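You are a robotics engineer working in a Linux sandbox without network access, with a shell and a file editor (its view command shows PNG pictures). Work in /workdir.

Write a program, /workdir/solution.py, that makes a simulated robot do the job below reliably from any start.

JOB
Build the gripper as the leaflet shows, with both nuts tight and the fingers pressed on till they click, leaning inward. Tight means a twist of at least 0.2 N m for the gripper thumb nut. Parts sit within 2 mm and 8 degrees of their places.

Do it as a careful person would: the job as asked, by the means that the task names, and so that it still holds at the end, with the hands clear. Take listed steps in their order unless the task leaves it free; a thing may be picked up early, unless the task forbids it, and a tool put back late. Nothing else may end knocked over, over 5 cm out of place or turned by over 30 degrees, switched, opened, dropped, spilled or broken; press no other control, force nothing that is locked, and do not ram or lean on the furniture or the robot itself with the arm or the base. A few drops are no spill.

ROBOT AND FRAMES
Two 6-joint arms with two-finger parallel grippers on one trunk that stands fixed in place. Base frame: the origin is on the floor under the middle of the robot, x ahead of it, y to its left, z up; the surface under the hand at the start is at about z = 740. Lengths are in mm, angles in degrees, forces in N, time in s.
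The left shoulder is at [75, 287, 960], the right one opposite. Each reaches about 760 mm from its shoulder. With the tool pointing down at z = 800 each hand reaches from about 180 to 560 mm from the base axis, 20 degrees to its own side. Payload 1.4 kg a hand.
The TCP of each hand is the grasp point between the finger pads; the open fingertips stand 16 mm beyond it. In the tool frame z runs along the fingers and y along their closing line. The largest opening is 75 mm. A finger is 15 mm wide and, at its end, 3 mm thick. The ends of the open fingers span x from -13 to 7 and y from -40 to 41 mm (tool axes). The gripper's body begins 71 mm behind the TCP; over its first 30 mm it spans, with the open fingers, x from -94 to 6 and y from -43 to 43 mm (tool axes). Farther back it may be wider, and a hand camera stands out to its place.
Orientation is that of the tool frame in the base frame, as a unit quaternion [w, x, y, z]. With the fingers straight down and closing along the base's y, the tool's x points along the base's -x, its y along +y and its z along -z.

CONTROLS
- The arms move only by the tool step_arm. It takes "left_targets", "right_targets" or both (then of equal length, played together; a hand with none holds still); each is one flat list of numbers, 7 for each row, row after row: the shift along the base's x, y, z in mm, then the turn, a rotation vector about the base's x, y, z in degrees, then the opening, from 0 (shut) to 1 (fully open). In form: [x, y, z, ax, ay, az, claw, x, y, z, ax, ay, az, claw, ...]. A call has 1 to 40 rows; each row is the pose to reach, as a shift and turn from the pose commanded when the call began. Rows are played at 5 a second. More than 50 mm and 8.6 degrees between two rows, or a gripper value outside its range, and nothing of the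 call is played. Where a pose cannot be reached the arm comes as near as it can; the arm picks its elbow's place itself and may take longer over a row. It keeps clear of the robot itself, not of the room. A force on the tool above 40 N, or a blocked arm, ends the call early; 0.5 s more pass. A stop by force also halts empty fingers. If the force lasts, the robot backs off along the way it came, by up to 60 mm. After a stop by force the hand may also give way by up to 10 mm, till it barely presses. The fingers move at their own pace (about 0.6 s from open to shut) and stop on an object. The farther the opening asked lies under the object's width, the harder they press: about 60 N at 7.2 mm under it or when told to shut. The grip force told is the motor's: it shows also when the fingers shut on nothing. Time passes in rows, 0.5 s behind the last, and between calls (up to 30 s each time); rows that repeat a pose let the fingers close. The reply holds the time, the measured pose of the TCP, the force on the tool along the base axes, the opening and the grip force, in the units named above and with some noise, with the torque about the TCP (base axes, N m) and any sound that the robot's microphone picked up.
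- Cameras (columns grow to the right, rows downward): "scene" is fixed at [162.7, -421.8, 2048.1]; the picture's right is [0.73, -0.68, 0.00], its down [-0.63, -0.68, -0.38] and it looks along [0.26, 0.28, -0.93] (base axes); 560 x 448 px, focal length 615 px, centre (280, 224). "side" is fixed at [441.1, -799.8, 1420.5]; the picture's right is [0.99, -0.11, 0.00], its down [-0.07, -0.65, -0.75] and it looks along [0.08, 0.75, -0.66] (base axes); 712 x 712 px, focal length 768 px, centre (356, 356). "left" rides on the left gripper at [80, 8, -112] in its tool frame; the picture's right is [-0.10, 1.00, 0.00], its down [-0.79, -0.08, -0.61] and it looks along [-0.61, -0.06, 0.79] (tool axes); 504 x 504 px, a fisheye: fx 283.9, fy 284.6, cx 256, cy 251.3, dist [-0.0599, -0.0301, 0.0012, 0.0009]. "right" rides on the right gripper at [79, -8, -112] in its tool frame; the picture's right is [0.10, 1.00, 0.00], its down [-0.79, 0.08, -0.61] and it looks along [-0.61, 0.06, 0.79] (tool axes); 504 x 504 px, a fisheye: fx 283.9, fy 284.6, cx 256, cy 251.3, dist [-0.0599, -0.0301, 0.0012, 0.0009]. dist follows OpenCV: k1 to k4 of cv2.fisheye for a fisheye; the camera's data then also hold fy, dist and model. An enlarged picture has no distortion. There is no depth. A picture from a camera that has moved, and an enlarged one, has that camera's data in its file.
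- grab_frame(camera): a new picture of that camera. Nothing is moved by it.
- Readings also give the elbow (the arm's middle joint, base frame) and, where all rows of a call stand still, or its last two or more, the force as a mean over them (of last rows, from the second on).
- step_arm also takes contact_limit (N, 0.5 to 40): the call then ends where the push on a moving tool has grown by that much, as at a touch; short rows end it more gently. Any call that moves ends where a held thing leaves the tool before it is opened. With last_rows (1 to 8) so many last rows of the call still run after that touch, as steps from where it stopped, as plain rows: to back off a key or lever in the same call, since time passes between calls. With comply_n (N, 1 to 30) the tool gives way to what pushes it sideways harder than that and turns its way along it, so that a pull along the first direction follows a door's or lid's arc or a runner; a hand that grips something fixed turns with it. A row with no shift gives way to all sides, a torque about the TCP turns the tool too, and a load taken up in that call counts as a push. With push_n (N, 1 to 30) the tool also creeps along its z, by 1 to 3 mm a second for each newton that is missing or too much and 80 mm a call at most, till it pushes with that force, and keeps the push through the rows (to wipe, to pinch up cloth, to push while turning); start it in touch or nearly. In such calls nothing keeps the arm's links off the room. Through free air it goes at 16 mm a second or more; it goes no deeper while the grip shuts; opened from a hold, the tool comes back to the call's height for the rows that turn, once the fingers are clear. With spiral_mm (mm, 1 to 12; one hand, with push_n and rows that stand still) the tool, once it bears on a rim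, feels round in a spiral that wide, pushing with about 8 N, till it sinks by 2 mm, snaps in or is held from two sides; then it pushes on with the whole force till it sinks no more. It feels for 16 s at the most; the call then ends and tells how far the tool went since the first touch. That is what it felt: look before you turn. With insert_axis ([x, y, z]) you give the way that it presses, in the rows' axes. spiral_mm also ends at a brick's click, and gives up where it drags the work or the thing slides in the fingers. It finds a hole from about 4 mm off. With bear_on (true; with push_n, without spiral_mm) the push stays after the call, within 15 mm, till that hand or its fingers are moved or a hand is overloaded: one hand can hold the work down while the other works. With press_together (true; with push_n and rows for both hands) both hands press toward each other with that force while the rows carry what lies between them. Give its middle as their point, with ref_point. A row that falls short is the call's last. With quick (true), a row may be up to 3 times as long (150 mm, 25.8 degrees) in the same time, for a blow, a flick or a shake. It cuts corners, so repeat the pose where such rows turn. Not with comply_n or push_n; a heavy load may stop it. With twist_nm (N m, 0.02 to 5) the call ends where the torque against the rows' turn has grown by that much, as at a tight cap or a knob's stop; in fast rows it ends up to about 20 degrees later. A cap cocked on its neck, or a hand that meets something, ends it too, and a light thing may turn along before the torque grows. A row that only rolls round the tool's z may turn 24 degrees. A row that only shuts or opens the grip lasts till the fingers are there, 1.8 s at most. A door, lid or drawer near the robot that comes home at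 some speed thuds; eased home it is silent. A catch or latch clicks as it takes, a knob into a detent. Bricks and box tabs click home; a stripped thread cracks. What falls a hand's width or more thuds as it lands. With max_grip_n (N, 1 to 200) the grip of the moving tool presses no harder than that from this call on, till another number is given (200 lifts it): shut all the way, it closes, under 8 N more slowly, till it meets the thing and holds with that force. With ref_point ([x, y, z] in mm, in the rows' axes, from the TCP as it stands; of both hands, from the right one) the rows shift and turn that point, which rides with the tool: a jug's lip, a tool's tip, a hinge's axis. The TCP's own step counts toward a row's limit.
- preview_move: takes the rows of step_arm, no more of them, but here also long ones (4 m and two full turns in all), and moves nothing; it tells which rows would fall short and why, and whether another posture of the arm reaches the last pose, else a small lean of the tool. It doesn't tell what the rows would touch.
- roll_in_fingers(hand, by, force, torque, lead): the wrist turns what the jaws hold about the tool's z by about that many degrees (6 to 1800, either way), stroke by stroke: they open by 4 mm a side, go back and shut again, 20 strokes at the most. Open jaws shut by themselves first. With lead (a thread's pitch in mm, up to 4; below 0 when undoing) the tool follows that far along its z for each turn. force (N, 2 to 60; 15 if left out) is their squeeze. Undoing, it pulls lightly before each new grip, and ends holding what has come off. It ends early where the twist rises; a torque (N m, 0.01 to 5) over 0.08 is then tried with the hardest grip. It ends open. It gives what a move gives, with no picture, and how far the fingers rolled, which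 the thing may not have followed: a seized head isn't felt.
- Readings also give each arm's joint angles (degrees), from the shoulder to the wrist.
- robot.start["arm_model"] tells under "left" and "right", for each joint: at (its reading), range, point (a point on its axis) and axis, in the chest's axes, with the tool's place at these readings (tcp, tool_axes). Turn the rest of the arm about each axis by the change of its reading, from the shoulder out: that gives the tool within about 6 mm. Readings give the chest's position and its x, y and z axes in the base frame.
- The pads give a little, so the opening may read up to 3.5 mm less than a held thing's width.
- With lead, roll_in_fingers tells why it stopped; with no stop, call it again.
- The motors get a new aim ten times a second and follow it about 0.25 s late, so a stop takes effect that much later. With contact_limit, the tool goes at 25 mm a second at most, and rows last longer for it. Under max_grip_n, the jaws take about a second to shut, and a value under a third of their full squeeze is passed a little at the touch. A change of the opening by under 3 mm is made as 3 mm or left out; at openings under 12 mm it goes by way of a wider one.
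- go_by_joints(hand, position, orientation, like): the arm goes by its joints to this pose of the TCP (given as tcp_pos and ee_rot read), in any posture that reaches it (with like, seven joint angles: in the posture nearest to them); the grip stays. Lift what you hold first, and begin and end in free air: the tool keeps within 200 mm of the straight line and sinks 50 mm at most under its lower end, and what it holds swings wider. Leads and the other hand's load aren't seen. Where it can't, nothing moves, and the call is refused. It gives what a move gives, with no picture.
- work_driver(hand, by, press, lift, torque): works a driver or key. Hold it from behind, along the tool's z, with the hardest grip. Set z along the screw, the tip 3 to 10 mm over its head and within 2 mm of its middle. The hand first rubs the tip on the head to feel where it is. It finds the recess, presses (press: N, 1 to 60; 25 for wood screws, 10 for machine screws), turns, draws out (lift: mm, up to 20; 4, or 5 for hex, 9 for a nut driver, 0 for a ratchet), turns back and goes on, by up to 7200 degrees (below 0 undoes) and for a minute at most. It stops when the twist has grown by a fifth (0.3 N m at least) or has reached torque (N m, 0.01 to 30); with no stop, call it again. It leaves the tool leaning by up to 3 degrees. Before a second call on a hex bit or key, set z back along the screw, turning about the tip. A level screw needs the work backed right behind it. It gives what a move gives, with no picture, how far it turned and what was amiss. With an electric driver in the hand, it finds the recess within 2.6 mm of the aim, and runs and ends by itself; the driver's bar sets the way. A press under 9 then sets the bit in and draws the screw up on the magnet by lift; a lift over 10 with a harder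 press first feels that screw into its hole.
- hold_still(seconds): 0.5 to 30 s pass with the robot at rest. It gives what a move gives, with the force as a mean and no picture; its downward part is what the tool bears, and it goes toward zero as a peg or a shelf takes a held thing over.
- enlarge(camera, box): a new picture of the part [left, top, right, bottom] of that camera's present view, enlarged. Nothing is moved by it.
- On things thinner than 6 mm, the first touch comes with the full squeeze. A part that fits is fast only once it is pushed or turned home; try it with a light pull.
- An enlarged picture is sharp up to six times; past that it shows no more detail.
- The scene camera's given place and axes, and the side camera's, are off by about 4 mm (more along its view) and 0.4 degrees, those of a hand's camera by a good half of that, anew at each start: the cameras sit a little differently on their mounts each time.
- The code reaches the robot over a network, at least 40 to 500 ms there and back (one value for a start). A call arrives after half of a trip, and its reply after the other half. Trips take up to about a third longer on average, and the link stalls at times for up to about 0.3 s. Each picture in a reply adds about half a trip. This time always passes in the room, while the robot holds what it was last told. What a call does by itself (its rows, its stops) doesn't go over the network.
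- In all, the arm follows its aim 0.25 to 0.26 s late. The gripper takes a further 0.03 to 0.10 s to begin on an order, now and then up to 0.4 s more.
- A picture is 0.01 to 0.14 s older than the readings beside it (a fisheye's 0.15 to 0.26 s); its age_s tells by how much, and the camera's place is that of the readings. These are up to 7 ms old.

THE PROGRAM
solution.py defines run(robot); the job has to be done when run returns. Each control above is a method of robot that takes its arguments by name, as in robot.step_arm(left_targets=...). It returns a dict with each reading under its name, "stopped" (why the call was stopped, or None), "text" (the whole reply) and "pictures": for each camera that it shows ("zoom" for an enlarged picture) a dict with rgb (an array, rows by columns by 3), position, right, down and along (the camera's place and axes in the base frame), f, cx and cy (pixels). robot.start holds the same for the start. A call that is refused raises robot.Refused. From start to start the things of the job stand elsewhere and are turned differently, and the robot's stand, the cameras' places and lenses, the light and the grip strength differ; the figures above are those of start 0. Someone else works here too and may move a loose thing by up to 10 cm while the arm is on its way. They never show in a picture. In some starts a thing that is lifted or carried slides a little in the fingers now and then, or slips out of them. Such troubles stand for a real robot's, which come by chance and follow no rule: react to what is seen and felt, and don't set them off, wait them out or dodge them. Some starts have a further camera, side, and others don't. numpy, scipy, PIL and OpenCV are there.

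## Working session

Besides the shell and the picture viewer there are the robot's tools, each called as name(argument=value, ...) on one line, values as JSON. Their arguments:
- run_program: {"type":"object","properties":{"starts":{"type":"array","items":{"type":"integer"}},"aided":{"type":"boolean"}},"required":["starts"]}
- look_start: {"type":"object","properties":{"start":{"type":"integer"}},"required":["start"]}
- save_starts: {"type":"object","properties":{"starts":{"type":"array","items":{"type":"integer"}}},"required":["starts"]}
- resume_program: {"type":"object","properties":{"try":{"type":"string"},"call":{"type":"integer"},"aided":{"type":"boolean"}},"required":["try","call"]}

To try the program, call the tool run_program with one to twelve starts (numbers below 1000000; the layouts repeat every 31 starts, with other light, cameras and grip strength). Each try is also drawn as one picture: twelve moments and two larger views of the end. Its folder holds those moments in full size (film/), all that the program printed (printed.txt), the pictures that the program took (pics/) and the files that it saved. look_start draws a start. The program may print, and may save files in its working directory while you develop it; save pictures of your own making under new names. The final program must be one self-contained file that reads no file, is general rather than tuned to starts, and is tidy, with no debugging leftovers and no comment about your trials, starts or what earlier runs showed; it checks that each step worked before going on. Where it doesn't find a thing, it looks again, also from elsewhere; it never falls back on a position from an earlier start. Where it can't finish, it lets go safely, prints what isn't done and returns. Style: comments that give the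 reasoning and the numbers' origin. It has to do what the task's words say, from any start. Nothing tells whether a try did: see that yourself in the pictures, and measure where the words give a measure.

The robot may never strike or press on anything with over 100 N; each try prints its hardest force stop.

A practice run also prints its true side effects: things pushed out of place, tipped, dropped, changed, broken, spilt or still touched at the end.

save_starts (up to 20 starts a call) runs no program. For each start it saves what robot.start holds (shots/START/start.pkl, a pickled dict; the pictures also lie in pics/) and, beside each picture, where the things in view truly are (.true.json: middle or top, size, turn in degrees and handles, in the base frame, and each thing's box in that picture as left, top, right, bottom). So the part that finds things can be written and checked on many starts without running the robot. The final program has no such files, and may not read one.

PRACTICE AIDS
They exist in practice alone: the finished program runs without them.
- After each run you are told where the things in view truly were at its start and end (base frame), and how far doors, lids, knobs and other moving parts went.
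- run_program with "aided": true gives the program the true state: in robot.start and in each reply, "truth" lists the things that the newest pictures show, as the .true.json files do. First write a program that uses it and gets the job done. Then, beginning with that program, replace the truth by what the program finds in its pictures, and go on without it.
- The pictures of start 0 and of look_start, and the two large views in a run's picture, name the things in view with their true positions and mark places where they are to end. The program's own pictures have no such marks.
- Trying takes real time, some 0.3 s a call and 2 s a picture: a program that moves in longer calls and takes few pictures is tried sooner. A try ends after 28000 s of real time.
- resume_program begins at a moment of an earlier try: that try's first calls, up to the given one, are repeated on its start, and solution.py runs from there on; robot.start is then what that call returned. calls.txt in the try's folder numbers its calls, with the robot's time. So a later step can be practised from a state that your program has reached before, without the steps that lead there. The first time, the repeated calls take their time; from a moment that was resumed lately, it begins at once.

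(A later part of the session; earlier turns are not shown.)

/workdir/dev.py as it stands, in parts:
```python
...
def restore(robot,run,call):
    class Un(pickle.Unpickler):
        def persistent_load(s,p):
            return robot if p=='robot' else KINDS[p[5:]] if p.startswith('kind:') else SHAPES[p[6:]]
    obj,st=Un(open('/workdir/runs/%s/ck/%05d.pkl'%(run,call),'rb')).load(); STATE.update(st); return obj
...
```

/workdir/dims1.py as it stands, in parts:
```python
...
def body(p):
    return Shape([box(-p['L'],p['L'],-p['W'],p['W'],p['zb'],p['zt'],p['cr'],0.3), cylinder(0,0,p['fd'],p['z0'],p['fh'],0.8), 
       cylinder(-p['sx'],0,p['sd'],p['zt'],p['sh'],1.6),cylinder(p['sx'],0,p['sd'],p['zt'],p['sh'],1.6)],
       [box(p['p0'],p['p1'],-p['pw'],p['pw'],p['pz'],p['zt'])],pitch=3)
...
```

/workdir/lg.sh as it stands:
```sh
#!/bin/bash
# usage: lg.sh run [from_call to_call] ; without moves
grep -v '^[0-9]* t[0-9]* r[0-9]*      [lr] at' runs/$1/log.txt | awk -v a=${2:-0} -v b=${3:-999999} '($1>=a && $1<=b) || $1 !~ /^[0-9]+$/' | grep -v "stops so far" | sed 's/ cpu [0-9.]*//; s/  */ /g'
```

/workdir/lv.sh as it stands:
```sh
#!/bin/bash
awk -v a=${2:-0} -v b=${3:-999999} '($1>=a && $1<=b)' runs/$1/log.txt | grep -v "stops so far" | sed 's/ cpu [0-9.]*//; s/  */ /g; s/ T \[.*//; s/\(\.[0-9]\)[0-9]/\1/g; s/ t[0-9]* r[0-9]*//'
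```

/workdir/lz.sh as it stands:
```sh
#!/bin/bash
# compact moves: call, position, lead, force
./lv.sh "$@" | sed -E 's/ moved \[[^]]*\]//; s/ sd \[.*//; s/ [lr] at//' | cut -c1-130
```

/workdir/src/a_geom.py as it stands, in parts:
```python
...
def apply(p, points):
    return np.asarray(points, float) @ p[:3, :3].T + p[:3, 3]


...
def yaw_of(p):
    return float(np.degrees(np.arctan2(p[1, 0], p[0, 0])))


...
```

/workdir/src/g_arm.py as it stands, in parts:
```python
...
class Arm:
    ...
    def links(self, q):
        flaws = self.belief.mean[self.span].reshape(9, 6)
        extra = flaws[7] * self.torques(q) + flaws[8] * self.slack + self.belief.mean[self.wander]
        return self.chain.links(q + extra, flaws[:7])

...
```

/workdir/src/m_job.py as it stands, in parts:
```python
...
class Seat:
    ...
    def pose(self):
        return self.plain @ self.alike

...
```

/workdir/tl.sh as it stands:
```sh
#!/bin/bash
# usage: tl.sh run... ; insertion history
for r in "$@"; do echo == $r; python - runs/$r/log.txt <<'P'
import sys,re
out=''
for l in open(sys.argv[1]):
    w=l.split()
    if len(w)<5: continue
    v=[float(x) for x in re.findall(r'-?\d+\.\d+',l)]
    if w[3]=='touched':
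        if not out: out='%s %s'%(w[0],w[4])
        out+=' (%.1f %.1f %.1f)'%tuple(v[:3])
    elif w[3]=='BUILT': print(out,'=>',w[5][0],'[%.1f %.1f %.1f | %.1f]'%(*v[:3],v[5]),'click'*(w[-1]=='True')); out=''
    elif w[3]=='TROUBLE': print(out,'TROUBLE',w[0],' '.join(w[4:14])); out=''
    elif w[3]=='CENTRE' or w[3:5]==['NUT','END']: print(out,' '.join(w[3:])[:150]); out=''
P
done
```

```bash
cd /workdir; ./tl.sh 025_start992 025_start993 025_start994 025_start995 | cut -c1-260; echo; ./lv.sh 016_start0 | grep -v "^[0-9]*  *m[0-9]" | cut -c1-250 | head -40
```

```text
== 025_start992
184 servo (0.2 1.1 5.2) (0.2 1.2 5.3) (0.3 1.0 5.2) (0.4 0.8 5.1) (0.5 0.8 5.4) (0.5 0.4 5.2) (0.6 0.6 5.2) (0.7 0.5 5.4) (0.7 0.6 5.3) (0.8 0.2 5.2) (0.4 0.7 5.3) (0.6 0.6 5.4) (0.6 0.5 5.2) (0.6 0.5 5.2) (0.5 0.3 5.0) TROUBLE 415 the servo doesn't go in
546 servo (0.5 -0.8 -0.3) => T [-0.1 0.0 0.0 | -0.4] 
628 spacer (0.2 0.6 1.1) => T [-0.4 -0.0 0.1 | 0.0] 
707 spacer (0.7 -0.1 0.0) => T [0.1 -0.1 0.0 | -0.1] 
822 frame (0.6 -0.8 19.1) (0.8 -0.9 14.6) (0.3 0.2 1.5) => T [-0.0 -0.1 0.1 | -0.1] 
902 pinion (0.5 -0.7 0.1) => T [0.2 -0.3 0.1 | 0.0] 
968 slider (-0.0 0.8 0.1) => T [-0.0 0.3 -0.1 | -0.1] 
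1045 slider (0.6 -0.5 -0.4) => T [0.1 -0.0 0.0 | -0.0] 
1110 cover (-0.1 0.8 22.1) (1.0 2.0 20.8) (0.7 1.7 20.8) (-0.1 1.7 20.1) (0.3 1.1 20.2) (0.2 -0.9 7.8) (0.5 -0.9 8.2) (0.5 -0.8 7.9) (0.3 -0.7 8.2) (0.5 -0.9 8.2) (-2.2 1.7 20.8) (0.3 2.5 20.4) (0.5 1.9 20.2) (1.0 1.0 20.1) (0.6 -1.1 8.2) TROUBLE 1285 the cove
1374 cover (-1.1 0.8 19.2) (0.7 -0.0 3.2) => T [-0.1 -0.1 0.0 | -0.1] 
1466 nut (-0.2 0.2 0.0) NUT END [-0.01 0.00 -6.92] 2184.11 body [316.87 -2.80] 89.03
1661 nut (-0.5 -0.5 -1.2) NUT END [-0.26 -0.45 -7.14] 2209.95 body [321.62 -20.46] 63.04
 TROUBLE 1785 neither hand can take the body
 TROUBLE 1803 neither hand can take the body
 TROUBLE 1822 neither hand can take the body
 TROUBLE 1841 neither hand can take the body
 TROUBLE 1860 neither hand can take the body
 TROUBLE 1879 neither hand can take the body
== 025_start993
176 servo (-0.0 0.2 2.4) => T [0.2 0.1 0.0 | -0.2] 
256 spacer (0.5 0.3 0.3) => T [0.2 0.2 0.0 | -0.0] 
334 spacer (0.6 -0.3 0.1) => T [0.2 -0.1 0.1 | -0.0] 
449 frame (0.1 -0.4 35.1) (-0.4 -0.8 35.2) (-0.4 -0.8 34.2) (-0.4 -0.6 14.9) (-0.3 0.7 1.4) => T [0.1 -0.1 0.1 | 0.1] 
560 pinion (0.7 -0.5 0.0) => T [-0.0 -0.2 0.0 | 0.1] 
626 slider (2.0 0.1 9.5) (1.7 -0.1 9.4) (1.1 -0.3 9.0) (-0.1 -0.3 9.1) (-0.7 0.5 -0.2) => T [0.0 0.4 -0.1 | -0.3] 
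723 slider (0.4 -0.2 -0.4) => T [0.2 0.2 -0.0 | -0.1] 
 TROUBLE 742 the right arm was stopped: stopped in row 3 (right
 TROUBLE 774 the cover isn't where it was
893 cover (-0.1 -1.3 7.4) (0.5 -1.3 1.3) => T [0.2 -0.3 -0.0 | 0.0] 
 TROUBLE 918 the nut isn't where it was
997 nut (0.5 -0.2 1.2) NUT END [1.75 0.04 -9.99] 2228.72 body [318.34 -16.47] 76.74
 TROUBLE 1132 the nut isn't where it was
 TROUBLE 1166 the nut isn't where it was
1233 nut (-2.1 -1.9 4.9) (0.3 -0.5 -0.8) NUT END [-0.03 -0.29 -8.06] 2187.95 body [317.20 -16.23] 69.52
1480 finger (-0.5 -1.1 0.4) => T [0.0 -0.6 -0.2 | -0.5] click
1609 finger (-1.4 -1.4 12.8) (-1.4 -1.1 12.9) (-1.3 -1.0 12.8) (-0.1 0.3 0.3) => T [0.1 -0.3 0.1 | 0.2] click
1712 tip (-1.6 -0.4 17.8) (-1.4 -0.5 17.9) (-1.0 -0.6 18.3) (-0.5 -0.6 17.8) (-0.1 -0.6 18.1) (-0.6 -1.2 17.9) (-0.5 -0.8 17.8) (-1.3 -3.3 18.9) (-0.8 -3.1 18.8) (-0.3 -2.5 18.8) (0.1 -0.4 -0.2) => T [-0.1 0.1 -0.0 | 0.3] 
1977 tip (0.3 0.0 -0.4) => T [-0.3 0.2 0.0 | 0.1] 
 CENTRE -3.74 [array([ 14.37, -0.6 , 111.55]), array([-14.14, 0.06, 111.6 ])]
 CENTRE -0.61 [array([ 17.39, -0.59, 111.57]), array([-17.39, -0.02, 111.51])]
== 025_start994
 TROUBLE 2 the left arm was stopped: stopped in row 5 (left
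198 servo (0.3 -0.2 1.6) => T [-0.5 0.8 -0.1 | 0.3] 
282 spacer (0.1 0.2 0.5) => T [-0.1 0.1 -0.0 | 0.1] 
359 spacer (0.1 0.1 0.3) => T [-0.2 -0.4 0.1 | 0.0] 
 TROUBLE 390 the left arm was stopped: stopped in row 1 (left
479 frame (0.1 -0.1 0.3) => T [0.1 0.2 -0.1 | -0.3] 
545 pinion (1.3 -0.9 -1.2) => T [0.1 -0.1 0.0 | -0.1] 
620 slider (0.8 0.3 0.6) => T [0.6 -0.0 0.0 | -0.1] 
680 slider (0.7 0.4 8.3) (0.5 1.6 2.6) => T [-0.2 -0.1 -0.0 | 0.4] 
811 cover (1.1 1.0 5.6) (0.8 0.6 3.1) => T [0.4 0.3 0.1 | -0.2] 
885 nut (2.2 1.5 5.5) (0.1 0.2 -0.3) NUT END [0.06 0.22 -7.66] 2181.34 body [305.94 7.57] 92.18
1080 nut (0.9 0.1 4.2) (0.4 -0.2 0.1) NUT END [-0.04 -0.09 -7.39] 2194.38 body [306.58 6.83] 90.07
 TROUBLE 1244 something is in the right hand's way
1391 finger (1.1 0.7 2.5) => T [0.0 2.1 0.4 | 0.5] click
1569 finger (0.5 0.2 0.6) => T [0.3 0.2 0.1 | 0.5] click
1637 tip (1.4 1.1 13.6) => T [0.0 -1.1 0.0 | 0.0] 
1714 tip (0.9 -1.1 20.6) (1.4 -0.7 20.6) (1.5 -0.5 21.6) (1.5 0.8 20.6) (1.7 1.2 20.1) (0.7 -0.6 20.4) (0.8 0.1 20.1) (1.0 1.0 19.5) (1.6 1.3 19.4) (1.4 1.1 19.2) (0.9 0.5 18.9) (1.4 -1.7 20.7) (1.6 -0.7 18.9) (1.9 0.8 18.4) (2.8 -0.1 18.3) TROUBLE 1885 the ti
1986 tip (0.6 0.8 20.6) (0.5 4.7 1.7) => T [0.4 -1.4 -0.0 | -0.2] 
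 CENTRE -1.86 [array([ 17.19, -0.6 , 112.68]), array([-15.09, -0.72, 111.67])]
 CENTRE 0.43 [array([ 19.22, -0.51, 112.62]), array([-17.64, -0.66, 111.67])]
== 025_start995
188 servo (0.1 -0.8 2.0) => T [-0.0 0.5 -0.0 | -0.2] 
276 spacer (0.3 -0.4 -0.4) => T [0.0 -0.1 0.0 | 0.1] 
 TROUBLE 361 the spacer isn't seen in the jaws
483 spacer (0.3 -0.1 0.5) => T [0.3 -0.1 0.1 | -0.0] 
613 frame (-0.0 0.1 0.2) => T [-0.0 -0.2 0.1 | 0.1] 
676 pinion (-0.4 -0.0 -0.1) => T [-0.4 0.0 -0.1 | -0.2] 
743 slider (-0.0 0.9 9.9) (-0.5 -0.4 8.5) (-0.5 -1.5 -0.2) => T [-0.3 -0.6 0.2 | -0.3] 
842 slider (0.5 2.8 5.8) (0.5 4.2 3.9) => T [-0.3 -2.2 6.7 | 1.5] 
 => T [-0.3 -1.0 8.2 | 1.1] 
929 slider (0.6 -0.9 -0.9) => T [0.1 -0.3 0.1 | -0.0] 
 TROUBLE 998 the jaws didn't get down beside the cover
 TROUBLE 1044 the jaws didn't get down beside the cover
 TROUBLE 1087 the jaws didn't get down beside the cover
1172 cover (-0.0 0.2 6.0) (-0.2 -0.7 0.3) => T [-0.1 -0.3 -0.1 | -0.2] 
1237 nut (0.3 -0.4 0.6) NUT END [0.03 -0.04 -6.90] 2198.45 body [320.27 2.24] 91.58
1430 nut (-0.5 -0.5 -0.2) NUT END [-0.20 -0.25 -6.72] 2211.67 body [321.63 -0.01] 88.31
 TROUBLE 1595 something is in the right hand's way
 TROUBLE 1847 the finger doesn't come to lie as planned
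 TROUBLE 2026 it slipped out of the fingers
 TROUBLE 2284 the finger doesn't come to lie as planned
 TROUBLE 2530 the finger doesn't come to lie as planned
 TROUBLE 2783 the finger doesn't come to lie as planned

780 PLAN nut right cost 0.0 width 25.3 goal 8 tilt 0.0 0.0
781 l at [265.5 424.9 977.1] moved [-78.1 430.7 130.8 -0.2 0.0 28.8] aim+ [-82.8 454.5 114.6] lead [-4.4 4.3 3.5] w 74.2 F [4.5 -0.3 1.6]
782 r at [516.3 -396.0 800.8] moved [250.8 29.8 -179.2 -0.1 -0.5 63.2] aim+ [253.1 36.5 -182.2] lead [1.3 2.8 -4.1] w 41.2 F [-3.7 0.9 -0.1]
784 r at [522.3 -393.1 796.6] moved [5.3 2.1 -4.4 -0.0 -1.1 0.2] aim+ [0.5 2.4 -7.9] lead [-2.9 3.3 -7.3] w 41.2 F [7.3 -0.7 0.2]
785 r at [519.0 -392.3 788.1] moved [-3.3 0.7 -8.5 0.0 0.5 0.0] aim+ [-2.7 1.0 -7.9] lead [-2.3 3.6 -6.6] w 41.2 F [3.3 -0.7 1.6]
786 r at [518.9 -391.9 784.6] moved [-0.0 0.4 -3.4 0.0 -0.1 0.0] aim+ [-0.6 0.6 -5.1] lead [-2.9 3.9 -8.3] w 41.2 F [1.9 -1.5 2.3]
787 r at [517.2 -391.4 780.0] moved [-1.6 0.5 -4.6 0.0 0.4 0.0] aim+ [-0.6 0.4 -3.4] lead [-1.8 3.8 -7.1] w 41.2 F [-7.3 1.2 2.2]
788 r at [516.8 -391.2 778.6] moved [-0.3 0.1 -1.4 -0.0 0.1 0.0] aim+ [0.4 0.1 -1.1] lead [-1.0 3.7 -6.8] w 41.2 F [-7.4 0.0 2.0]
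790 r at [517.0 -390.8 773.4] moved [0.9 0.3 -4.8 0.0 -0.2 -0.0] aim+ [0.9 -0.0 -6.0] lead [-0.0 3.3 -7.3] w 41.2 F [-0.4 0.4 2.0]
791 r at [517.3 -390.8 768.3] moved [0.2 -0.0 -5.0 0.0 0.1 0.2] aim+ [0.4 -0.2 -3.5] lead [0.0 3.3 -5.8] w 41.2 F [3.9 -1.0 0.0]
792 r at [517.8 -391.0 767.2] moved [0.5 -0.2 -1.1 -0.0 -0.0 0.2] aim+ [0.3 -0.2 -1.5] lead [-0.0 3.1 -6.2] w 41.2 F [-2.7 0.0 1.2]
793 r at [517.4 -390.9 765.1] moved [-0.4 0.1 -2.0 -0.0 0.1 0.0] aim+ [0.0 -0.0 -1.5] lead [0.3 2.8 -5.6] w 41.2 F [-7.1 -0.1 2.2]
794 r at [517.0 -390.6 764.3] moved [-0.3 0.2 -0.8 0.0 0.0 0.0] aim+ [0.3 -0.1 -1.0] lead [1.0 2.5 -5.8] w 41.2 F [-6.0 -0.2 1.1]
795 r at [517.8 -390.6 762.5] moved [0.7 0.0 -1.7 -0.0 -0.1 0.0] aim+ [0.0 0.0 0.0] lead [-0.2 2.4 -4.5] w 24.9 F [-10.1 1.0 1.2]
796 r at [511.0 -389.7 773.0] moved [-6.8 0.9 10.4 0.3 2.2 0.0] aim+ [0.3 0.2 30.0] lead [5.5 1.9 13.4] w 24.9 F [-0.1 0.4 -3.6]
798 r at [415.4 -9.4 864.1] moved [-96.0 380.4 90.6 0.5 -0.8 54.3] aim+ [-105.9 389.4 88.3] lead [0.1 1.8 8.1] w 24.9 F [5.2 4.5 0.3]
801 r at [416.0 -9.3 858.6] moved [-0.3 0.0 -6.5 0.3 -0.3 -0.0] aim+ [-0.6 1.6 -6.3] lead [-0.1 3.3 7.5] w 24.9 F [6.1 4.5 -0.7]
802 r at [416.3 -7.6 857.6] moved [0.2 1.7 -1.0 0.6 -0.0 0.1] aim+ [-0.4 1.6 -3.0] lead [-1.1 3.4 5.5] w 24.9 F [4.1 3.4 0.6]
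803 r at [415.9 -7.4 855.7] moved [-0.3 0.1 -1.8 -0.0 0.0 0.0] aim+ [-0.6 0.5 -2.5] lead [-1.2 3.5 5.0] w 24.9 F [5.1 3.6 0.1]
804 r at [415.2 -8.1 852.3] moved [-0.7 -0.6 -3.3 -0.1 0.1 -0.0] aim+ [-0.4 0.3 -1.6] lead [-0.9 4.6 6.7] w 24.9 F [6.3 4.1 -0.3]
805 r at [415.0 -8.1 852.2] moved [-0.1 -0.0 -0.1 -0.0 0.0 0.0] aim+ [-0.0 0.7 0.0] lead [-0.7 5.3 6.8] w 24.9 F [0.9 -0.1 -1.1]
806 r at [414.1 -7.1 852.3] moved [-0.8 0.9 0.0 -0.0 -0.0 0.1] aim+ [0.0 0.8 0.0] lead [0.2 5.1 6.8] w 24.9 F [1.8 0.5 -1.0]
807 r at [414.3 -6.7 852.6] moved [0.1 0.3 0.3 0.0 -0.0 0.0] aim+ [0.6 0.2 0.0] lead [0.3 4.6 6.0] w 24.9 F [-2.3 -2.8 -1.8]
808 r at [414.0 -6.1 852.7] moved [-0.2 0.6 0.0 0.0 -0.0 0.0] aim+ [0.5 -0.0 0.0] lead [1.0 3.9 5.8] w 24.9 F [-2.2 -3.0 -1.4]
809 r at [414.4 -5.8 853.2] moved [0.4 0.3 0.4 0.0 -0.0 0.0] aim+ [0.7 -0.4 -0.0] lead [1.1 3.2 5.2] w 24.9 F [-3.7 -4.7 -2.8]
810 seen [-0.2 1.4 21.9]
810 TRUTH nut [416.0, -4.0, 844.0] yaw 59.0 tilt 1 z [837.0, 851.0] belief [414.9 -4.7 843.3] yaw 90.1 tilt 0.3
810 TRUTH body [351.0, -6.0, 784.0] yaw 0.0 tilt 0 z [740.0, 828.0] belief [349.2 -6.4 784.0] yaw 0.2 tilt 0.0
811 r at [415.8 -4.0 853.8] moved [0.7 1.2 -0.6 0.3 -0.2 -0.0] aim+ [0.1 -0.8 -2.5] lead [0.6 1.1 2.7] w 24.9 F [-0.8 -1.1 -1.2]
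812 r at [414.7 -5.0 850.2] moved [-1.1 -1.0 -3.6 -0.1 0.2 0.0] aim+ [-0.3 -1.6 -2.1] lead [0.9 1.1 4.4] w 24.9 F [4.8 3.9 0.1]
813 r at [414.1 -5.6 848.8] moved [-0.5 -0.5 -1.3 -0.1 0.1 0.1] aim+ [0.3 -1.0 -0.0] lead [1.2 1.2 5.8] w 24.9 F [5.2 4.9 -0.7]
814 r at [414.1 -5.9 848.8] moved [-0.0 -0.3 -0.0 -0.0 0.0 0.1] aim+ [0.6 -0.7 -0.0] lead [1.2 1.4 5.6] w 24.9 F [4.5 5.0 -1.0]
815 r at [414.3 -6.1 848.7] moved [0.1 -0.2 -0.0 -0.0 0.0 0.1] aim+ [0.6 -0.5 -0.0] lead [1.8 1.0 5.8] w 24.9 F [3.4 4.8 -1.1]
816 r at [414.4 -6.1 848.6] moved [0.1 -0.0 -0.0 0.0 -0.0 -0.0] aim+ [0.5 -0.4 -0.0] lead [2.2 0.7 5.8] w 24.9 F [3.8 3.8 -0.4]
817 r at [415.0 -6.7 848.5] moved [0.5 -0.5 -0.0 0.0 -0.0 0.0] aim+ [0.5 -0.4 -0.0] lead [2.2 0.8 5.9] w 24.9 F [3.0 4.6 0.5]
818 PUSH 2 {} moved [1.0 0.9 -8.6 0.4 -0.3 0.0] F [4.0, 5.3, 1.1] None ["right joints allow a turn about the tool's z of: [170.0, -70.0]"]
819 seen [0.4 0.2 7.4]
819 TRUTH nut [417.0, -6.0, 829.0] yaw 59.0 tilt 0 z [822.0, 836.0] belief [415.6 -5.8 828.8] yaw 90.6 tilt 0.1
819 TRUTH body [351.0, -6.0, 784.0] yaw 0.0 tilt 0 z [740.0, 828.0] belief [349.3 -6.4 784.0] yaw 0.2 tilt 0.0
820 PUSH 5 {'spiral_mm': 4} moved [0.0 0.9 -3.0 0.3 -0.0 0.1] F [-5.0, -2.7, 6.6] None ["right joints allow a turn about the tool's z of: [170.0, -70.0]", 'the right tool went since the first touch: [0.2, 0.1, -1.8]']
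```

```bash
cd /workdir; cat src/l_find.py
```

```text
from k_skill import *
# ---------------------------------------------------------------------------------------------
# Finding things anew: by their colours and outlines in a view of the table from above, and then
# by their edges
# ---------------------------------------------------------------------------------------------
MAT_COLOUR = np.array([-0.41, 0.12, -0.31])      # red, blue and brightness, as TopView.paint has them
PAINTS = {"body": "light", "servo": "dark", "spacer": "brass", "frame": "blue", "pinion": "brass",
          "slider": "light", "cover": "dark", "nut": "brass", "finger": "light", "tip": "orange"}


class TopView:
    """Pictures of one camera, thrown onto the table's plane. Rows run along x, columns along y."""

    def __init__(self, camera, pictures, low, high, pitch, farthest=np.inf):
        self.eye, self.low, self.pitch = camera[:3, 3], np.array(low, float), pitch
        cells = np.stack(np.meshgrid(*(np.arange(n) for n in (high - self.low) / pitch), indexing="ij"), -1)
        self.points = self.point(cells)
        self.rgb, self.seen = np.zeros(self.points.shape, np.float32), np.zeros(cells.shape[:2], bool)
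        ahead = apply(inv(camera), self.points)
        for picture in pictures:
            pixels = picture.project(ahead)
            shown = picture.shows(pixels, 2) & (ahead[..., 2] > 20) & (np.linalg.norm(ahead, axis=-1) < farthest)
            smooth = cv2.GaussianBlur(picture.rgb.astype(np.float32), (0, 0), 0.7)
            self.rgb[shown] = cv2.remap(smooth, pixels.astype(np.float32), None, cv2.INTER_LINEAR)[shown]
            self.seen |= shown
        # The mat is green; all else here is grey or has at least as much red as green, or is blue.
        r, g, b = np.moveaxis(self.rgb + 1, -1, 0)
        self.is_mat = self.seen & (g - r > 0.08 * (r + g + b)) & (b < 1.3 * g)

    def point(self, cell):
        flat = self.low + self.pitch * np.asarray(cell, float)
        return np.concatenate([flat, np.full(flat.shape[:-1] + (1,), MAT_Z + TRAY_FLOOR)], -1)

    def cells(self, points):
        """Where points of the room show."""
        flat = self.eye[:2] + (points[:, :2] - self.eye[:2]) * (
            (self.eye[2] - MAT_Z - TRAY_FLOOR) / (self.eye[2] - points[:, 2:]))
        return (flat - self.low) / self.pitch

    def outline(self, parts, first=(0, 0), size=None):
        """For each cell of the view, or of a window in it, which of some (shape, pose) covers it:
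        the uppermost, counted from 1."""
        covered = np.zeros(self.seen.shape if size is None else size, np.uint8)
        solids = [(number, apply(place, solid.corners))
                  for number, (shape, place) in enumerate(parts, 1) for solid in shape.solids]
        for number, corners in sorted(solids, key=lambda solid: solid[1][:, 2].max()):
            cells = np.round(16 * (self.cells(corners) - first)[:, ::-1]).astype(np.int32)
            cv2.fillConvexPoly(covered, cv2.convexHull(cells), number, shift=4)
        return covered

    def blank(self, cells, colours):
        """Takes these colours out of some cells and out of their next neighbours."""
        self.paints[(cv2.dilate(np.uint8(cells), np.ones((5, 5))) > 0) & np.isin(self.paints, colours)] = ""

    def paint(self, trays):
        """Sorts the cells by colour. Colours are taken as logarithms and against the trays' beige,
        which takes out the light and the camera's cast; the limits lie between the clusters that
        the parts form in enlarged pictures."""
        r, g, b = np.moveaxis(np.log(self.rgb + 8), -1, 0)
        colours = np.stack([r - g, b - g, (r + g + b) / 3], -1)
        in_tray = self.seen & (self.outline([(tray.shape, tray.pose) for tray in trays]) > 0)
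        colours -= np.median(colours[self.is_mat], 0) - MAT_COLOUR
        is_beige = in_tray & (np.abs(colours[..., :2]).max(-1) < 0.06)
        if is_beige.sum() > 2000:
            colours[..., :2] -= np.median(colours[is_beige], 0)[:2]
        red, blue, bright = np.moveaxis(colours, -1, 0)
        is_mat = (red < -0.22) & (blue < 0.3)
        greyness = blue + 0.3 * red      # nil for beige, for the mat and for blends of the two
        # The light falls off across the table; shadows are left out of the reckoning of that.
        is_plain = is_lit = self.seen & (is_mat | is_beige & (greyness < 0.02))
        plain = bright - MAT_COLOUR[2] * is_mat
        for _ in range(3):
            total, share = (cv2.blur(np.float32(v * is_lit), (201, 201)) for v in (plain, 1))
            light = total / np.maximum(share, 0.01)
            is_lit = is_plain & (plain > light - 0.05)
        bright = bright - light
        rules = {"blue": blue > 0.3,
                 "mat": is_mat,
                 "brass": (blue < -0.2) & (red < -0.55 * blue),
                 "orange": (blue < -0.2) & (red < -1.8 * blue),
                 "dark": (red > 0.15) | (bright < -0.5) & (greyness > 0.03),
                 "light": (greyness > 0.035) | (bright > 0.12) & (greyness > 0.015) | ~in_tray}
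        self.paints = np.select([~self.seen, *rules.values()], ["", *rules], "beige")


def guess_trays(onlooker, picture):
    """The two places where a tray's outline is best filled with something else and ringed by mat."""
    view = TopView(onlooker.camera.pose, [picture], (250, -800), (850, 800), 4.0)
    other = (view.seen * (1 - 2.0 * view.is_mat)).astype(np.float32)
    offsets = np.stack(np.meshgrid(*[np.arange(-38, 39) * view.pitch] * 2, indexing="ij"), -1)
    yaws, scores = np.arange(-99, -80, 3.0), []
    for yaw in yaws:
        outside = (np.abs(offsets @ rot(Z * yaw)[:2, :2]) - SHAPES["tray"].half[:2]).max(-1)
        pattern = np.where(np.abs(outside) < 14, -np.sign(outside), 0.2 * (outside < 0))
        scores.append(cv2.filter2D(other, -1, pattern.astype(np.float32), borderType=cv2.BORDER_CONSTANT))
    # The trays stand on the mat between the robot's stand and the leaflet.
    scores, places = np.array(scores) - 1e4 * (np.abs(view.points[..., 0] - 500) > 130), []
    for _ in range(2):
        k, *cell = np.unravel_index(scores.argmax(), scores.shape)
        places.append(level(*view.point(cell)[:2], MAT_Z, yaws[k]))
        scores[:, np.linalg.norm(view.points - view.point(cell), axis=-1) < 400] = -1e5
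    return sorted(places, key=lambda place: -place[1, 3])



def colours_of(scene, thing):
    return [PAINTS[t.name] for t in (thing, *scene.children(thing))]


def ground(scene, view, cell, name):
    """The point under a part whose middle shows in that cell: on the table, or on what is built."""
    far = view.point(cell)
    way = (view.eye - far) / (view.eye - far)[2]
    if not scene.body.is_lost:
        points = far + np.arange(90, 10, -0.5)[:, None] * way - 8 * Z
        hits = np.any([shape.contains(apply(inv(place), points))
                       for shape, place in scene.shapes_of(scene.body, scene.body.pose)], 0)
        if hits.any():
            return points[hits.argmax()]
    return far + way * (scene.floor(far + 8 * way, name) - far[2])


def outline_matches(scene, view, thing, patch):
    """The ways in which the thing may lie in a patch of cells, as (score, pose). The score is near
    1 where its outline is filled with its colour, has none of that round it and covers the patch."""
    cells = np.argwhere(patch)
    middle = ground(scene, view, cells.mean(0), thing.name)
    reach = int(2 * thing.shape.radius / view.pitch) + 30
    first, last = cells.min(0) - reach, cells.max(0) + reach + 1
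    paints, patch = (np.pad(a, reach)[first[0] + reach:last[0] + reach, first[1] + reach:last[1] + reach]
                     for a in (view.paints, patch))
    own = np.isin(paints, colours_of(scene, thing))
    # A slider's shaded sides look like the tray.
    filling = own - 0.6 * (paints == "mat") - (0.1 if thing.name == "slider" else 0.6) * (paints == "beige")
    found = []
    for rest in thing.kind.rests[:1 if thing is scene.body else None]:
        period = 360 / sum((rest @ alike @ inv(rest))[2, 2] > 0.99 for alike in thing.kind.alike)
        ring = []
        for yaw in np.arange(0, period, min(200 / thing.shape.radius, 7.5) if period > 20 else period):
            place = level(*middle, yaw) @ rest
            parts = scene.shapes_of(thing, place)
            spread = view.cells(np.vstack([apply(at, shape.corners) for shape, at in parts]))
            corner, size = np.floor(spread.min(0)).astype(int) - 5, np.ptp(spread, axis=0).astype(int) + 12
            inside = np.float32(view.outline(parts, corner, np.minimum(size, last - first)) > 0)
            if not 0.3 * inside.sum() < len(cells) < 5 * inside.sum():
                continue
            around = cv2.dilate(inside, np.ones((9, 9))) - cv2.dilate(inside, np.ones((3, 3)))
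            filled, spilled, covered = (cv2.matchTemplate(np.float32(values), pattern, cv2.TM_CCORR)
                                        for values, pattern in ((filling, inside), (own, around), (patch, inside)))
            scores = 0.6 * (filled - 0.7 * spilled) / inside.sum() + 0.4 * covered / len(cells)
            best = np.unravel_index(scores.argmax(), scores.shape)
            # The nearer a part is to the eye, the less it has to move for a cell.
            nearness = (view.eye - apply(place, thing.shape.middle))[2] / (view.eye[2] - MAT_Z - TRAY_FLOOR)
            ring.append((scores.max(), shifted(place, np.r_[first + best - corner, 0] * view.pitch * nearness)))
        peaks = [match for k, match in enumerate(ring)
                 if match[0] >= max(ring[k - 1][0], ring[(k + 1) % len(ring)][0], 0.4)]
        found += sorted(peaks, key=lambda match: -match[0])[:int(np.ceil(period / 70))]
    return found


def examine(scene, viewer, view, things, patch):
    """What a patch may be. Tells an enlarged picture of it, and for some names (merit, pose)."""
    matches = [(score, thing, place) for thing in things
               for score, place in outline_matches(scene, view, thing, patch)]
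    if not matches:
        return None, {}
    matches.sort(key=lambda match: -match[0])
    top, thing, place = matches[0]
    middle, radius = apply(place, thing.shape.middle), thing.shape.radius
    picture = viewer.zoom(middle + (radius + 12) * np.vstack([np.eye(3), -np.eye(3)]))
    merits = {}
    for score, thing, place in matches[:16]:
        if score > top - 0.25 and norm(apply(place, thing.shape.middle) - middle) < radius:
            axes = carried(pose(turn=place[:3, :3].T))
            doubt = axes @ doubts(2, 2, 0.3, 0.3, 0.3, 200 / thing.shape.radius) @ axes.T
            fit = locate([picture], inv(viewer.camera.pose) @ place, scene.shapes_of(thing, np.eye(4)),
                         [], doubt, thing.shape.middle)
            note("    hyp", thing.name, score, fit.quality, fit.count, place[:3, 3], place[2, :3], yaw_of(place))
            # Where it is hard to tell, a part is taken to stand upright, as nearly all come.
            merit = fit.quality + 0.5 * score + 0.05 * (place[2, 2] > 0.99)
            if fit.quality > 0.4 and merit > merits.get(thing.name, (0.8,))[0]:
                merits[thing.name] = merit, viewer.camera.pose @ fit.where
    return picture, merits


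def search(scene, viewer, view):
    """Looks for the lost parts among the patches of colour that no known thing accounts for."""
    if view.is_mat.sum() < 2000:
        return
    view.paint(scene.trays)
    known = [thing for thing in scene.things if not (thing.parent is scene.body and scene.body.is_lost)]
    expected = np.array([""] + [PAINTS[thing.name] for thing in known])[
        view.outline([(thing.shape, thing.pose) for thing in known])]
    for colour in set(PAINTS.values()):
        view.blank(expected == colour, [colour])
    lost, sites = scene.lost, []
    for colour in dict.fromkeys(PAINTS[thing.name] for thing in lost):
        things = {thing.name: thing for thing in lost if PAINTS[thing.name] == colour}
        colours = [c for thing in things.values() for c in colours_of(scene, thing)]
        tried = np.zeros(view.seen.shape, bool)
        for _ in range(25):
            left = cv2.medianBlur(np.uint8(np.isin(view.paints, colours) & ~tried), 3)
            left = cv2.morphologyEx(left, cv2.MORPH_OPEN, np.ones((3, 3)))
            count, labels, stats, _ = cv2.connectedComponentsWithStats(left)
            areas = stats[1:, cv2.CC_STAT_AREA] * view.pitch ** 2
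            if count < 2 or areas.max() < 70:      # a third of what a spacer covers
                break
            patch = labels == areas.argmax() + 1
            note("  patch", colour, areas.max(), view.point(np.argwhere(patch).mean(0)))
            picture, merits = examine(scene, viewer, view, things.values(), patch)
            if merits:
                sites.append((picture, merits))
                name = max(merits, key=lambda name: merits[name][0])
                view.blank(view.outline(scene.shapes_of(things[name], merits[name][1])), ["light", "dark", *colours])
            else:
                tried |= patch
    worth = np.array([[merits.get(thing.name, (0,))[0] for _, merits in sites] for thing in lost])
    for row, column in zip(*linear_sum_assignment(worth, maximize=True)) if sites else ():
        if worth[row, column]:
            thing, (picture, merits) = lost[row], sites[column]
            place = merits[thing.name][1]
            foot = apply(place, thing.shape.corners)[:, 2].min()
            is_raised = foot > MAT_Z + 16
            floor = foot if is_raised else scene.floor(apply(place, thing.shape.middle), thing.name)
            thing.lay(resting(thing, place, floor), 15, 4)
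            thing.blur(is_raised * thing.in_own_axes(doubts(0, 0, 2, 4, 4, 0), place[:3, 3]))
            if not scene.measure(viewer.camera, [picture], thing, scene.children(thing)):
                thing.lose()
            note("FOUND", thing.name, worth[row, column], thing.pose[:3, 3], thing.pose[2, :3], yaw_of(thing.pose))


def table_of(scene):
    """The corners of the part of the mat on which things may lie."""
    middle = np.mean([tray.pose[1, 3] for tray in scene.trays])
    return np.array([200, middle - 560]), np.array([690, middle + 560])


def search_from_hand(scene, arm):
    view = TopView(arm.camera.pose, [arm.shoot()], *table_of(scene), 1.0, farthest=520)
    search(scene, arm, view)


def viewpoint(arm, point, height, unlike=None):
    """The easiest upright tool pose over a point, turned well away from another pose if so asked."""
    tools = np.array([within_reach(arm, level(*point[:2], height, yaw) @ pose(turn=rot(Y * 180)))
                      for yaw in range(0, 360, 15)])
    costs = arm.strain(tools) + np.linalg.norm(tools[:, :2, 3] - point[:2], axis=1) / 10
    costs += 2 * (tools[:, :3, 0] @ (arm.pose if unlike is None else -unlike)[:3, 0] * -1)
    return tools[costs.argmin()] if np.isfinite(costs.min()) else None


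def find_trays(scene):
    for onlooker in scene.onlookers:
        if any(tray.is_lost for tray in scene.trays):
            for tray, place in zip(scene.trays, guess_trays(onlooker, onlooker.shoot())):
                if tray.is_lost:
                    tray.lay(place, 15, 3)
                    picture = onlooker.zoom(corners_of(tray, 20))
                    tray.is_lost = not scene.measure(onlooker.camera, [picture], tray, least=0.35)


def survey(scene):
    """Checks that all loose things lie where they are thought to, and looks for those that don't."""
    for arm in scene.arms:
        park(scene, arm)
    first = scene.onlookers[0]
    for thing in scene.trays + scene.children(None):
        if not thing.is_lost and not scene.measure(first.camera, [first.zoom(corners_of(thing, 25))], thing,
                                                   scene.children(thing), thing.sliding(4, 6), LEAST_QUALITY):
            thing.lose()
    find_trays(scene)
    low, high = table_of(scene)
    points = np.array(list(product(*map(np.linspace, low, high, (25, 55)), [MAT_Z])))
    for onlooker in scene.onlookers:
        if scene.lost:
            search(scene, onlooker, TopView(onlooker.camera.pose, onlooker.tiles(points), low, high, 1.0))


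def search_with_hands(scene):
    """From over the place where a lost part was last, and then from over all the table."""
    low, high = table_of(scene)
    last = [thing.pose[:2, 3] for thing in scene.lost if thing.pose[2, 3] > 0]
    for point in last + list(product((500, 300), np.linspace(low[1] + 200, high[1] - 200, 5))):
        arm = scene.arms[int(point[1] < 0)]
        tool = viewpoint(arm, np.array(point), 930)
        if scene.lost and tool is not None:
            park(scene, arm.other)
            travel(scene, arm, tool, MOST_OPENING)
            search_from_hand(scene, arm)
```

```bash
cd /workdir; ./lg.sh 025_start995 1540 1850 | grep -E "PLAN|TROUBLE|FOUND|CHECKPOINT|TEXT" | cut -c1-220; ./lz.sh 025_start995 1572 1596; echo; ./lz.sh 025_start994 1222 1245
```

```text
1558 t1740 r2849 CHECKPOINT 1558 step 11 finger 1
1558 t1740 r2851 PLAN finger right cost 34.98 width 6.00 goal None tilt 29.99 50.00
1595 t1783 r2912 TROUBLE something is in the right hand's way
1595 t1783 r2912 CHECKPOINT 1595 trouble
1615 t1805 r2974 FOUND finger 1.18 [345.75 -189.36 750.01] [-0.00 -1.00 0.00] 14.41
1623 t1813 r2987 PLAN finger right cost 35.10 width 18.00 goal None tilt 0.03 0.00
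1668 t1860 r3041 PLAN finger right cost 35.10 width 18.00 goal None tilt 0.00 0.00
1713 t1902 r3082 PLAN finger right cost 35.10 width 18.00 goal None tilt 0.01 0.00
1757 t1942 r3127 PLAN finger right cost 35.10 width 18.00 goal None tilt 0.00 0.00
1802 t1983 r3170 PLAN finger right cost 35.10 width 18.00 goal None tilt 0.00 0.00
1847 t2024 r3214 TROUBLE the finger doesn't come to lie as planned
1847 t2024 r3214 CHECKPOINT 1847 trouble
1572 [500.4 -278.4 765.7] aim+ [0.7 0.0 -0.0] lead [-1.0 -1.6 -4.8] w 22.3 F [-1.5 0.6 2.1]
1573 [500.1 -278.5 764.5] aim+ [0.8 0.1 -0.0] lead [0.1 -1.5 -3.5] w 22.3 F [-2.7 0.5 1.3]
1574 [500.1 -278.7 763.2] aim+ [1.0 0.1 0.0] lead [1.3 -1.0 -2.2] w 22.3 F [-7.4 2.7 1.9]
1575 [502.3 -278.8 763.9] aim+ [1.0 0.2 0.0] lead [0.0 -0.8 -2.9] w 22.3 F [-2.8 -0.5 1.2]
1576 [502.4 -278.7 763.9] aim+ [-0.2 0.3 0.0] lead [-0.2 -0.5 -3.0] w 22.3 F [-1.9 0.0 1.0]
1577 [502.3 -278.8 763.8] aim+ [-0.3 0.3 -0.8] lead [-0.4 -0.2 -3.7] w 22.3 F [-1.4 0.0 0.8]
1578 [503.4 -278.8 764.0] aim+ [-0.2 0.3 -0.7] lead [-1.8 0.0 -4.7] w 22.3 F [0.8 -0.1 1.7]
1579 [504.0 -278.8 763.9] aim+ [-0.9 0.3 -0.9] lead [-3.3 0.4 -5.6] w 22.3 F [0.6 -0.1 1.2]
1580 [503.1 -279.0 762.5] aim+ [-1.2 0.3 -0.8] lead [-3.7 0.4 -5.0] w 22.3 F [1.1 -0.2 2.0]
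1581 [503.4 -278.5 762.2] aim+ [0.0 0.0 0.0] lead [-3.9 -0.0 -4.7] w 5.1 F [-0.1 0.2 1.6]
1582 [503.4 -278.6 762.5] aim+ [0.0 -0.0 4.0] lead [-3.9 -0.2 -1.1] w 5.1 F [0.1 -0.2 0.0]
1583 [500.2 -278.5 762.7] aim+ [0.0 0.1 8.7] lead [-0.4 -0.6 6.8] w 5.1 F [1.9 0.7 -3.6]
1584 [497.9 -278.3 774.8] aim+ [2.9 0.0 15.5] lead [4.7 0.6 10.3] w 5.1 F [0.1 0.8 -4.2]
1585 [502.7 -278.4 787.1] aim+ [5.1 -0.2 13.6] lead [5.0 -0.2 11.5] w 5.1 F [-1.0 -0.2 -3.7]
1586 [503.4 -278.5 792.0] aim+ [0.4 -0.0 5.1] lead [4.8 -0.2 11.7] w 5.1 F [-0.2 0.4 -2.9]
1587 m339 finger +0 held q 0.6 n 55 d [0.2 -0.0 0.2 0.1 -1.1 -0.4]
1588 [340.9 -186.4 865.7] aim+ [-176.2 97.2 15.4] lead [-7.8 2.2 -45.3] w 5.1 F [-0.9 -2.1 19.4]
1589 m340 finger +0 held q 0.7 n 62 d [0.0 -0.0 -0.0 0.0 -0.1 -0.0]
1590 [339.8 -186.8 865.4] aim+ [-4.0 1.1 -7.7] lead [-11.2 5.1 -52.8] w 5.1 F [0.4 -2.8 21.4]
1591 [338.2 -188.9 863.9] aim+ [-4.1 1.9 -7.6] lead [-13.9 9.4 -58.6] w 5.1 F [1.3 -4.6 22.0]
1592 [337.4 -191.4 862.5] aim+ [-3.1 3.3 -7.7] lead [-16.1 15.2 -64.9] w 5.1 F [2.1 -7.2 22.5]
1593 [334.6 -194.4 861.2] aim+ [-2.6 5.0 -7.7] lead [-15.4 22.8 -71.4] w 5.1 F [3.0 -8.4 25.2]
1594 [334.7 -194.0 861.2] aim+ [-0.7 7.3 -7.8] lead [-16.4 29.7 -79.2] w 5.1 F [-0.1 -14.5 27.4]
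1595 [334.9 -180.2 865.0] aim+ [2.3 2.1 29.0] lead [-14.1 16.7 -54.6] w 5.1 F [2.4 -5.5 18.9]
1595 TROUBLE something is in the right hand's way
1595 CHECKPOINT 1595 trouble
1596 [334.9 -180.1 865.0] aim+ [0.0 0.0 0.0] lead [-14.1 16.7 -54.6] w 5.1 F [3.0 -4.5 17.9]

1222 [452.4 -261.4 770.9] aim+ [0.5 -0.0 -4.3] lead [-0.9 -1.1 -2.2] w 21.5 F [-2.4 0.9 1.2]
1223 [453.1 -261.5 770.2] aim+ [0.6 -0.0 -2.0] lead [-0.9 -1.2 -3.5] w 21.5 F [-2.1 1.3 1.9]
1224 [453.4 -261.5 768.4] aim+ [0.1 0.0 -1.6] lead [-1.0 -0.8 -3.4] w 21.5 F [-3.0 0.0 1.7]
1225 m258 finger +0 q 0.6 n 157 d [-0.2 -0.1 0.3 0.0 -0.0 0.0]
1226 [453.6 -261.5 766.3] aim+ [-0.4 0.2 -1.8] lead [-1.4 -0.4 -3.2] w 21.5 F [-0.3 0.3 3.5]
1227 [453.6 -261.5 764.3] aim+ [-0.1 0.0 -1.1] lead [-1.6 -0.3 -2.4] w 21.5 F [-1.0 0.3 0.9]
1228 [454.6 -261.7 764.4] aim+ [-0.1 0.0 -1.5] lead [-2.6 -0.1 -4.0] w 21.5 F [-0.4 0.2 2.1]
1229 [455.7 -262.0 763.7] aim+ [-0.6 0.1 -1.5] lead [-4.4 -0.3 -4.8] w 21.5 F [1.0 -0.4 2.7]
1230 [453.9 -261.7 761.9] aim+ [-1.4 0.3 -1.5] lead [-4.0 -0.1 -4.5] w 21.5 F [1.0 -0.1 2.7]
1231 [453.4 -261.4 761.8] aim+ [0.0 0.0 0.0] lead [-3.5 -0.5 -4.4] w 5.2 F [0.1 0.8 2.1]
1232 [453.5 -261.4 762.3] aim+ [0.0 -0.0 4.0] lead [-3.5 -0.6 -0.7] w 5.2 F [1.1 0.0 -0.1]
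1233 [448.3 -261.1 763.5] aim+ [-0.0 -0.0 8.6] lead [1.9 -0.9 7.1] w 5.2 F [-0.7 0.0 -1.6]
1234 [449.7 -260.9 776.8] aim+ [4.9 -0.4 14.5] lead [4.8 -1.0 8.0] w 5.2 F [2.0 -0.1 -4.6]
1235 [453.2 -261.2 787.3] aim+ [3.4 -0.6 11.3] lead [4.5 -1.1 8.6] w 5.2 F [2.8 -0.6 -3.8]
1236 [452.7 -261.3 791.5] aim+ [0.0 -0.2 4.6] lead [5.1 -1.3 8.9] w 5.2 F [0.3 0.7 -2.5]
1237 m259 finger +0 held q 0.7 n 49 d [0.0 0.1 1.0 -0.0 -0.4 0.1]
1238 [337.9 -185.6 850.0] aim+ [-122.2 86.9 26.8] lead [-4.2 0.2 -30.1] w 5.2 F [-2.5 -3.6 15.4]
1239 m260 finger +0 held q 0.6 n 66 d [0.0 0.0 -0.0 0.0 -0.3 0.0]
1240 [337.9 -184.5 850.5] aim+ [-4.0 -0.5 -7.8] lead [-8.0 -1.0 -38.2] w 5.2 F [-1.8 -4.4 18.3]
1241 [337.6 -184.7 851.0] aim+ [-3.2 -0.4 -7.8] lead [-10.9 -1.5 -46.8] w 5.2 F [-0.9 -1.6 23.5]
1242 [337.3 -185.5 851.1] aim+ [-3.0 -0.3 -7.8] lead [-13.7 -1.1 -54.8] w 5.2 F [2.3 -2.1 25.2]
1243 [336.6 -186.9 851.0] aim+ [-2.9 0.1 -7.8] lead [-16.0 0.6 -62.5] w 5.2 F [2.6 -2.8 27.2]
1244 [335.0 -184.9 851.9] aim+ [2.9 2.8 31.3] lead [-11.4 1.4 -31.6] w 5.2 F [1.6 -2.0 13.1]
1244 TROUBLE something is in the right hand's way
1244 CHECKPOINT 1244 trouble
1245 [335.1 -184.8 851.8] aim+ [0.0 0.0 0.0] lead [-11.5 1.4 -31.5] w 5.2 F [1.7 -1.7 12.5]
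```

```bash
cd /workdir; cat an12.py; cat > an16.py <<'E'
import sys
from dev import *
run,call=sys.argv[1],int(sys.argv[2])
sc=restore(None,run,call)
for arm in sc.arms:
    p=arm.pose; print(arm.hand,p[:3,3],'z',p[:3,2],'x',p[:3,0],'q',arm.q,'aim',arm.aim)
    print(' links',np.array([l[:3,3] for l in arm.links(arm.q)]).round(0).tolist())
    print(' palm',apply(p,PALM.corners).min(0),apply(p,PALM.corners).max(0),'cam',apply(p,CAMERA_ARM.corners).min(0),apply(p,CAMERA_ARM.corners).max(0))
print('body',sc.body.pose[:3,3],yaw_of(sc.body.pose)); print([ (t.name,t.pose[:3,3].round(0).tolist()) for t in sc.trays])
E
python an16.py 025_start995 1595; python an16.py 025_start994 1244; ls runs/025_start995 runs/025_start995/film; grep -n "" runs/025_start995/calls.txt | sed -n 1586,1592p | cut -c1-200
```

```text
from dev import *
import sys
run,call=sys.argv[1],int(sys.argv[2])
sc=restore(None,run,call)
for a in sc.arms:
    for t in sc.children(a):
        print(t.name,'tool in part',inv(t.local)[:3,3],'\n',inv(t.local)[:3,:3], 'jaw end',apply(inv(t.local),[PAD_X,0,16]))
    print(a.hand,a.pose[:3,3],a.width,'cam',a.camera.belief.mean[a.camera.span])
print(sc.body.pose)
left [288.12 353.08 987.49] z [-0.   -0.01 -1.  ] x [-0.97 -0.22  0.  ] q [-12.17   0.8  101.98  75.18  90.7   -0.75] aim [-12.59  -0.48 102.75  75.28  90.8   -0.64]
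 links [[61.0, 301.0, 918.0], [82.0, 306.0, 958.0], [84.0, 308.0, 1222.0], [329.0, 364.0, 1226.0], [369.0, 373.0, 1153.0], [331.0, 364.0, 1118.0], [288.0, 353.0, 987.0]]
 palm [ 269.29  302.93 1048.8 ] [ 391.3   423.55 1187.61] cam [ 181.73  306.93 1089.69] [ 301.02  367.84 1125.87]
right [ 334.99 -180.23  865.02] z [ 0.2  -0.76 -0.62] x [ 0.16 -0.6   0.78] q [ 49.01  44.07  97.62  73.55 129.64 -42.92] aim [ 50.27  47.38  99.51  62.98 121.73 -44.11]
 links [[60.0, -301.0, 920.0], [74.0, -284.0, 961.0], [190.0, -143.0, 1152.0], [320.0, 6.0, 995.0], [314.0, -3.0, 910.0], [302.0, -54.0, 911.0], [335.0, -180.0, 865.0]]
 palm [ 247.18 -150.76  829.58] [372.1   36.49 981.28] cam [ 294.03 -171.43  926.59] [ 353.86  -66.54 1031.62]
body [321.49  -0.01 740.01] 88.32060960367583
[('tray', [553.0, 158.0, 740.0]), ('tray', [561.0, -341.0, 740.0])]
left [278.54 398.18 997.64] z [ 0.02 -0.03 -1.  ] x [-0.92 -0.4  -0.  ] q [-22.93  -2.53 103.06  71.69  89.11  -2.1 ] aim [-22.67  -4.23 106.55  69.87  91.02  -0.75]
 links [[64.0, 302.0, 921.0], [79.0, 310.0, 965.0], [91.0, 319.0, 1227.0], [318.0, 421.0, 1230.0], [354.0, 437.0, 1160.0], [316.0, 419.0, 1127.0], [279.0, 398.0, 998.0]]
 palm [ 249.39  351.01 1057.83] [ 383.54  484.62 1199.13] cam [ 171.13  337.76 1098.26] [ 290.47  417.28 1136.01]
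right [ 335.07 -184.95  851.9 ] z [ 0.21 -0.75 -0.62] x [ 0.15 -0.61  0.78] q [ 48.25  45.09  98.06  70.6  131.55 -45.7 ] aim [ 48.67  47.68  99.68  65.63 127.65 -45.21]
 links [[59.0, -304.0, 919.0], [72.0, -289.0, 959.0], [190.0, -149.0, 1147.0], [318.0, -5.0, 986.0], [314.0, -10.0, 901.0], [302.0, -60.0, 901.0], [335.0, -185.0, 852.0]]
 palm [ 245.36 -156.28  816.53] [371.36  31.17 969.5 ] cam [ 292.61 -177.59  913.88] [ 352.43  -72.06 1019.01]
body [306.59   6.5  739.4 ] 90.06262601680959
[('tray', [537.0, 206.0, 740.0]), ('tray', [547.0, -286.0, 740.0])]
runs/025_start995:
calls.txt
ck
film
film.png
joints.txt
log.txt
ov
pics
printed.txt
solution.py

runs/025_start995/film:
00_0s.png
01_67s.png
02_143s.png
03_293s.png
04_550s.png
05_756s.png
06_1030s.png
07_1407s.png
08_1924s.png
09_2246s.png
10_2623s.png
11_2910s.png
1586:1586 1770.2 s step_arm
1587:1587 1770.3 s enlarge
1588:1588 1777.7 s step_arm
1589:1589 1777.8 s enlarge
1590:1590 1778.9 s step_arm
1591:1591 1779.8 s step_arm
1592:1592 1780.6 s step_arm
```

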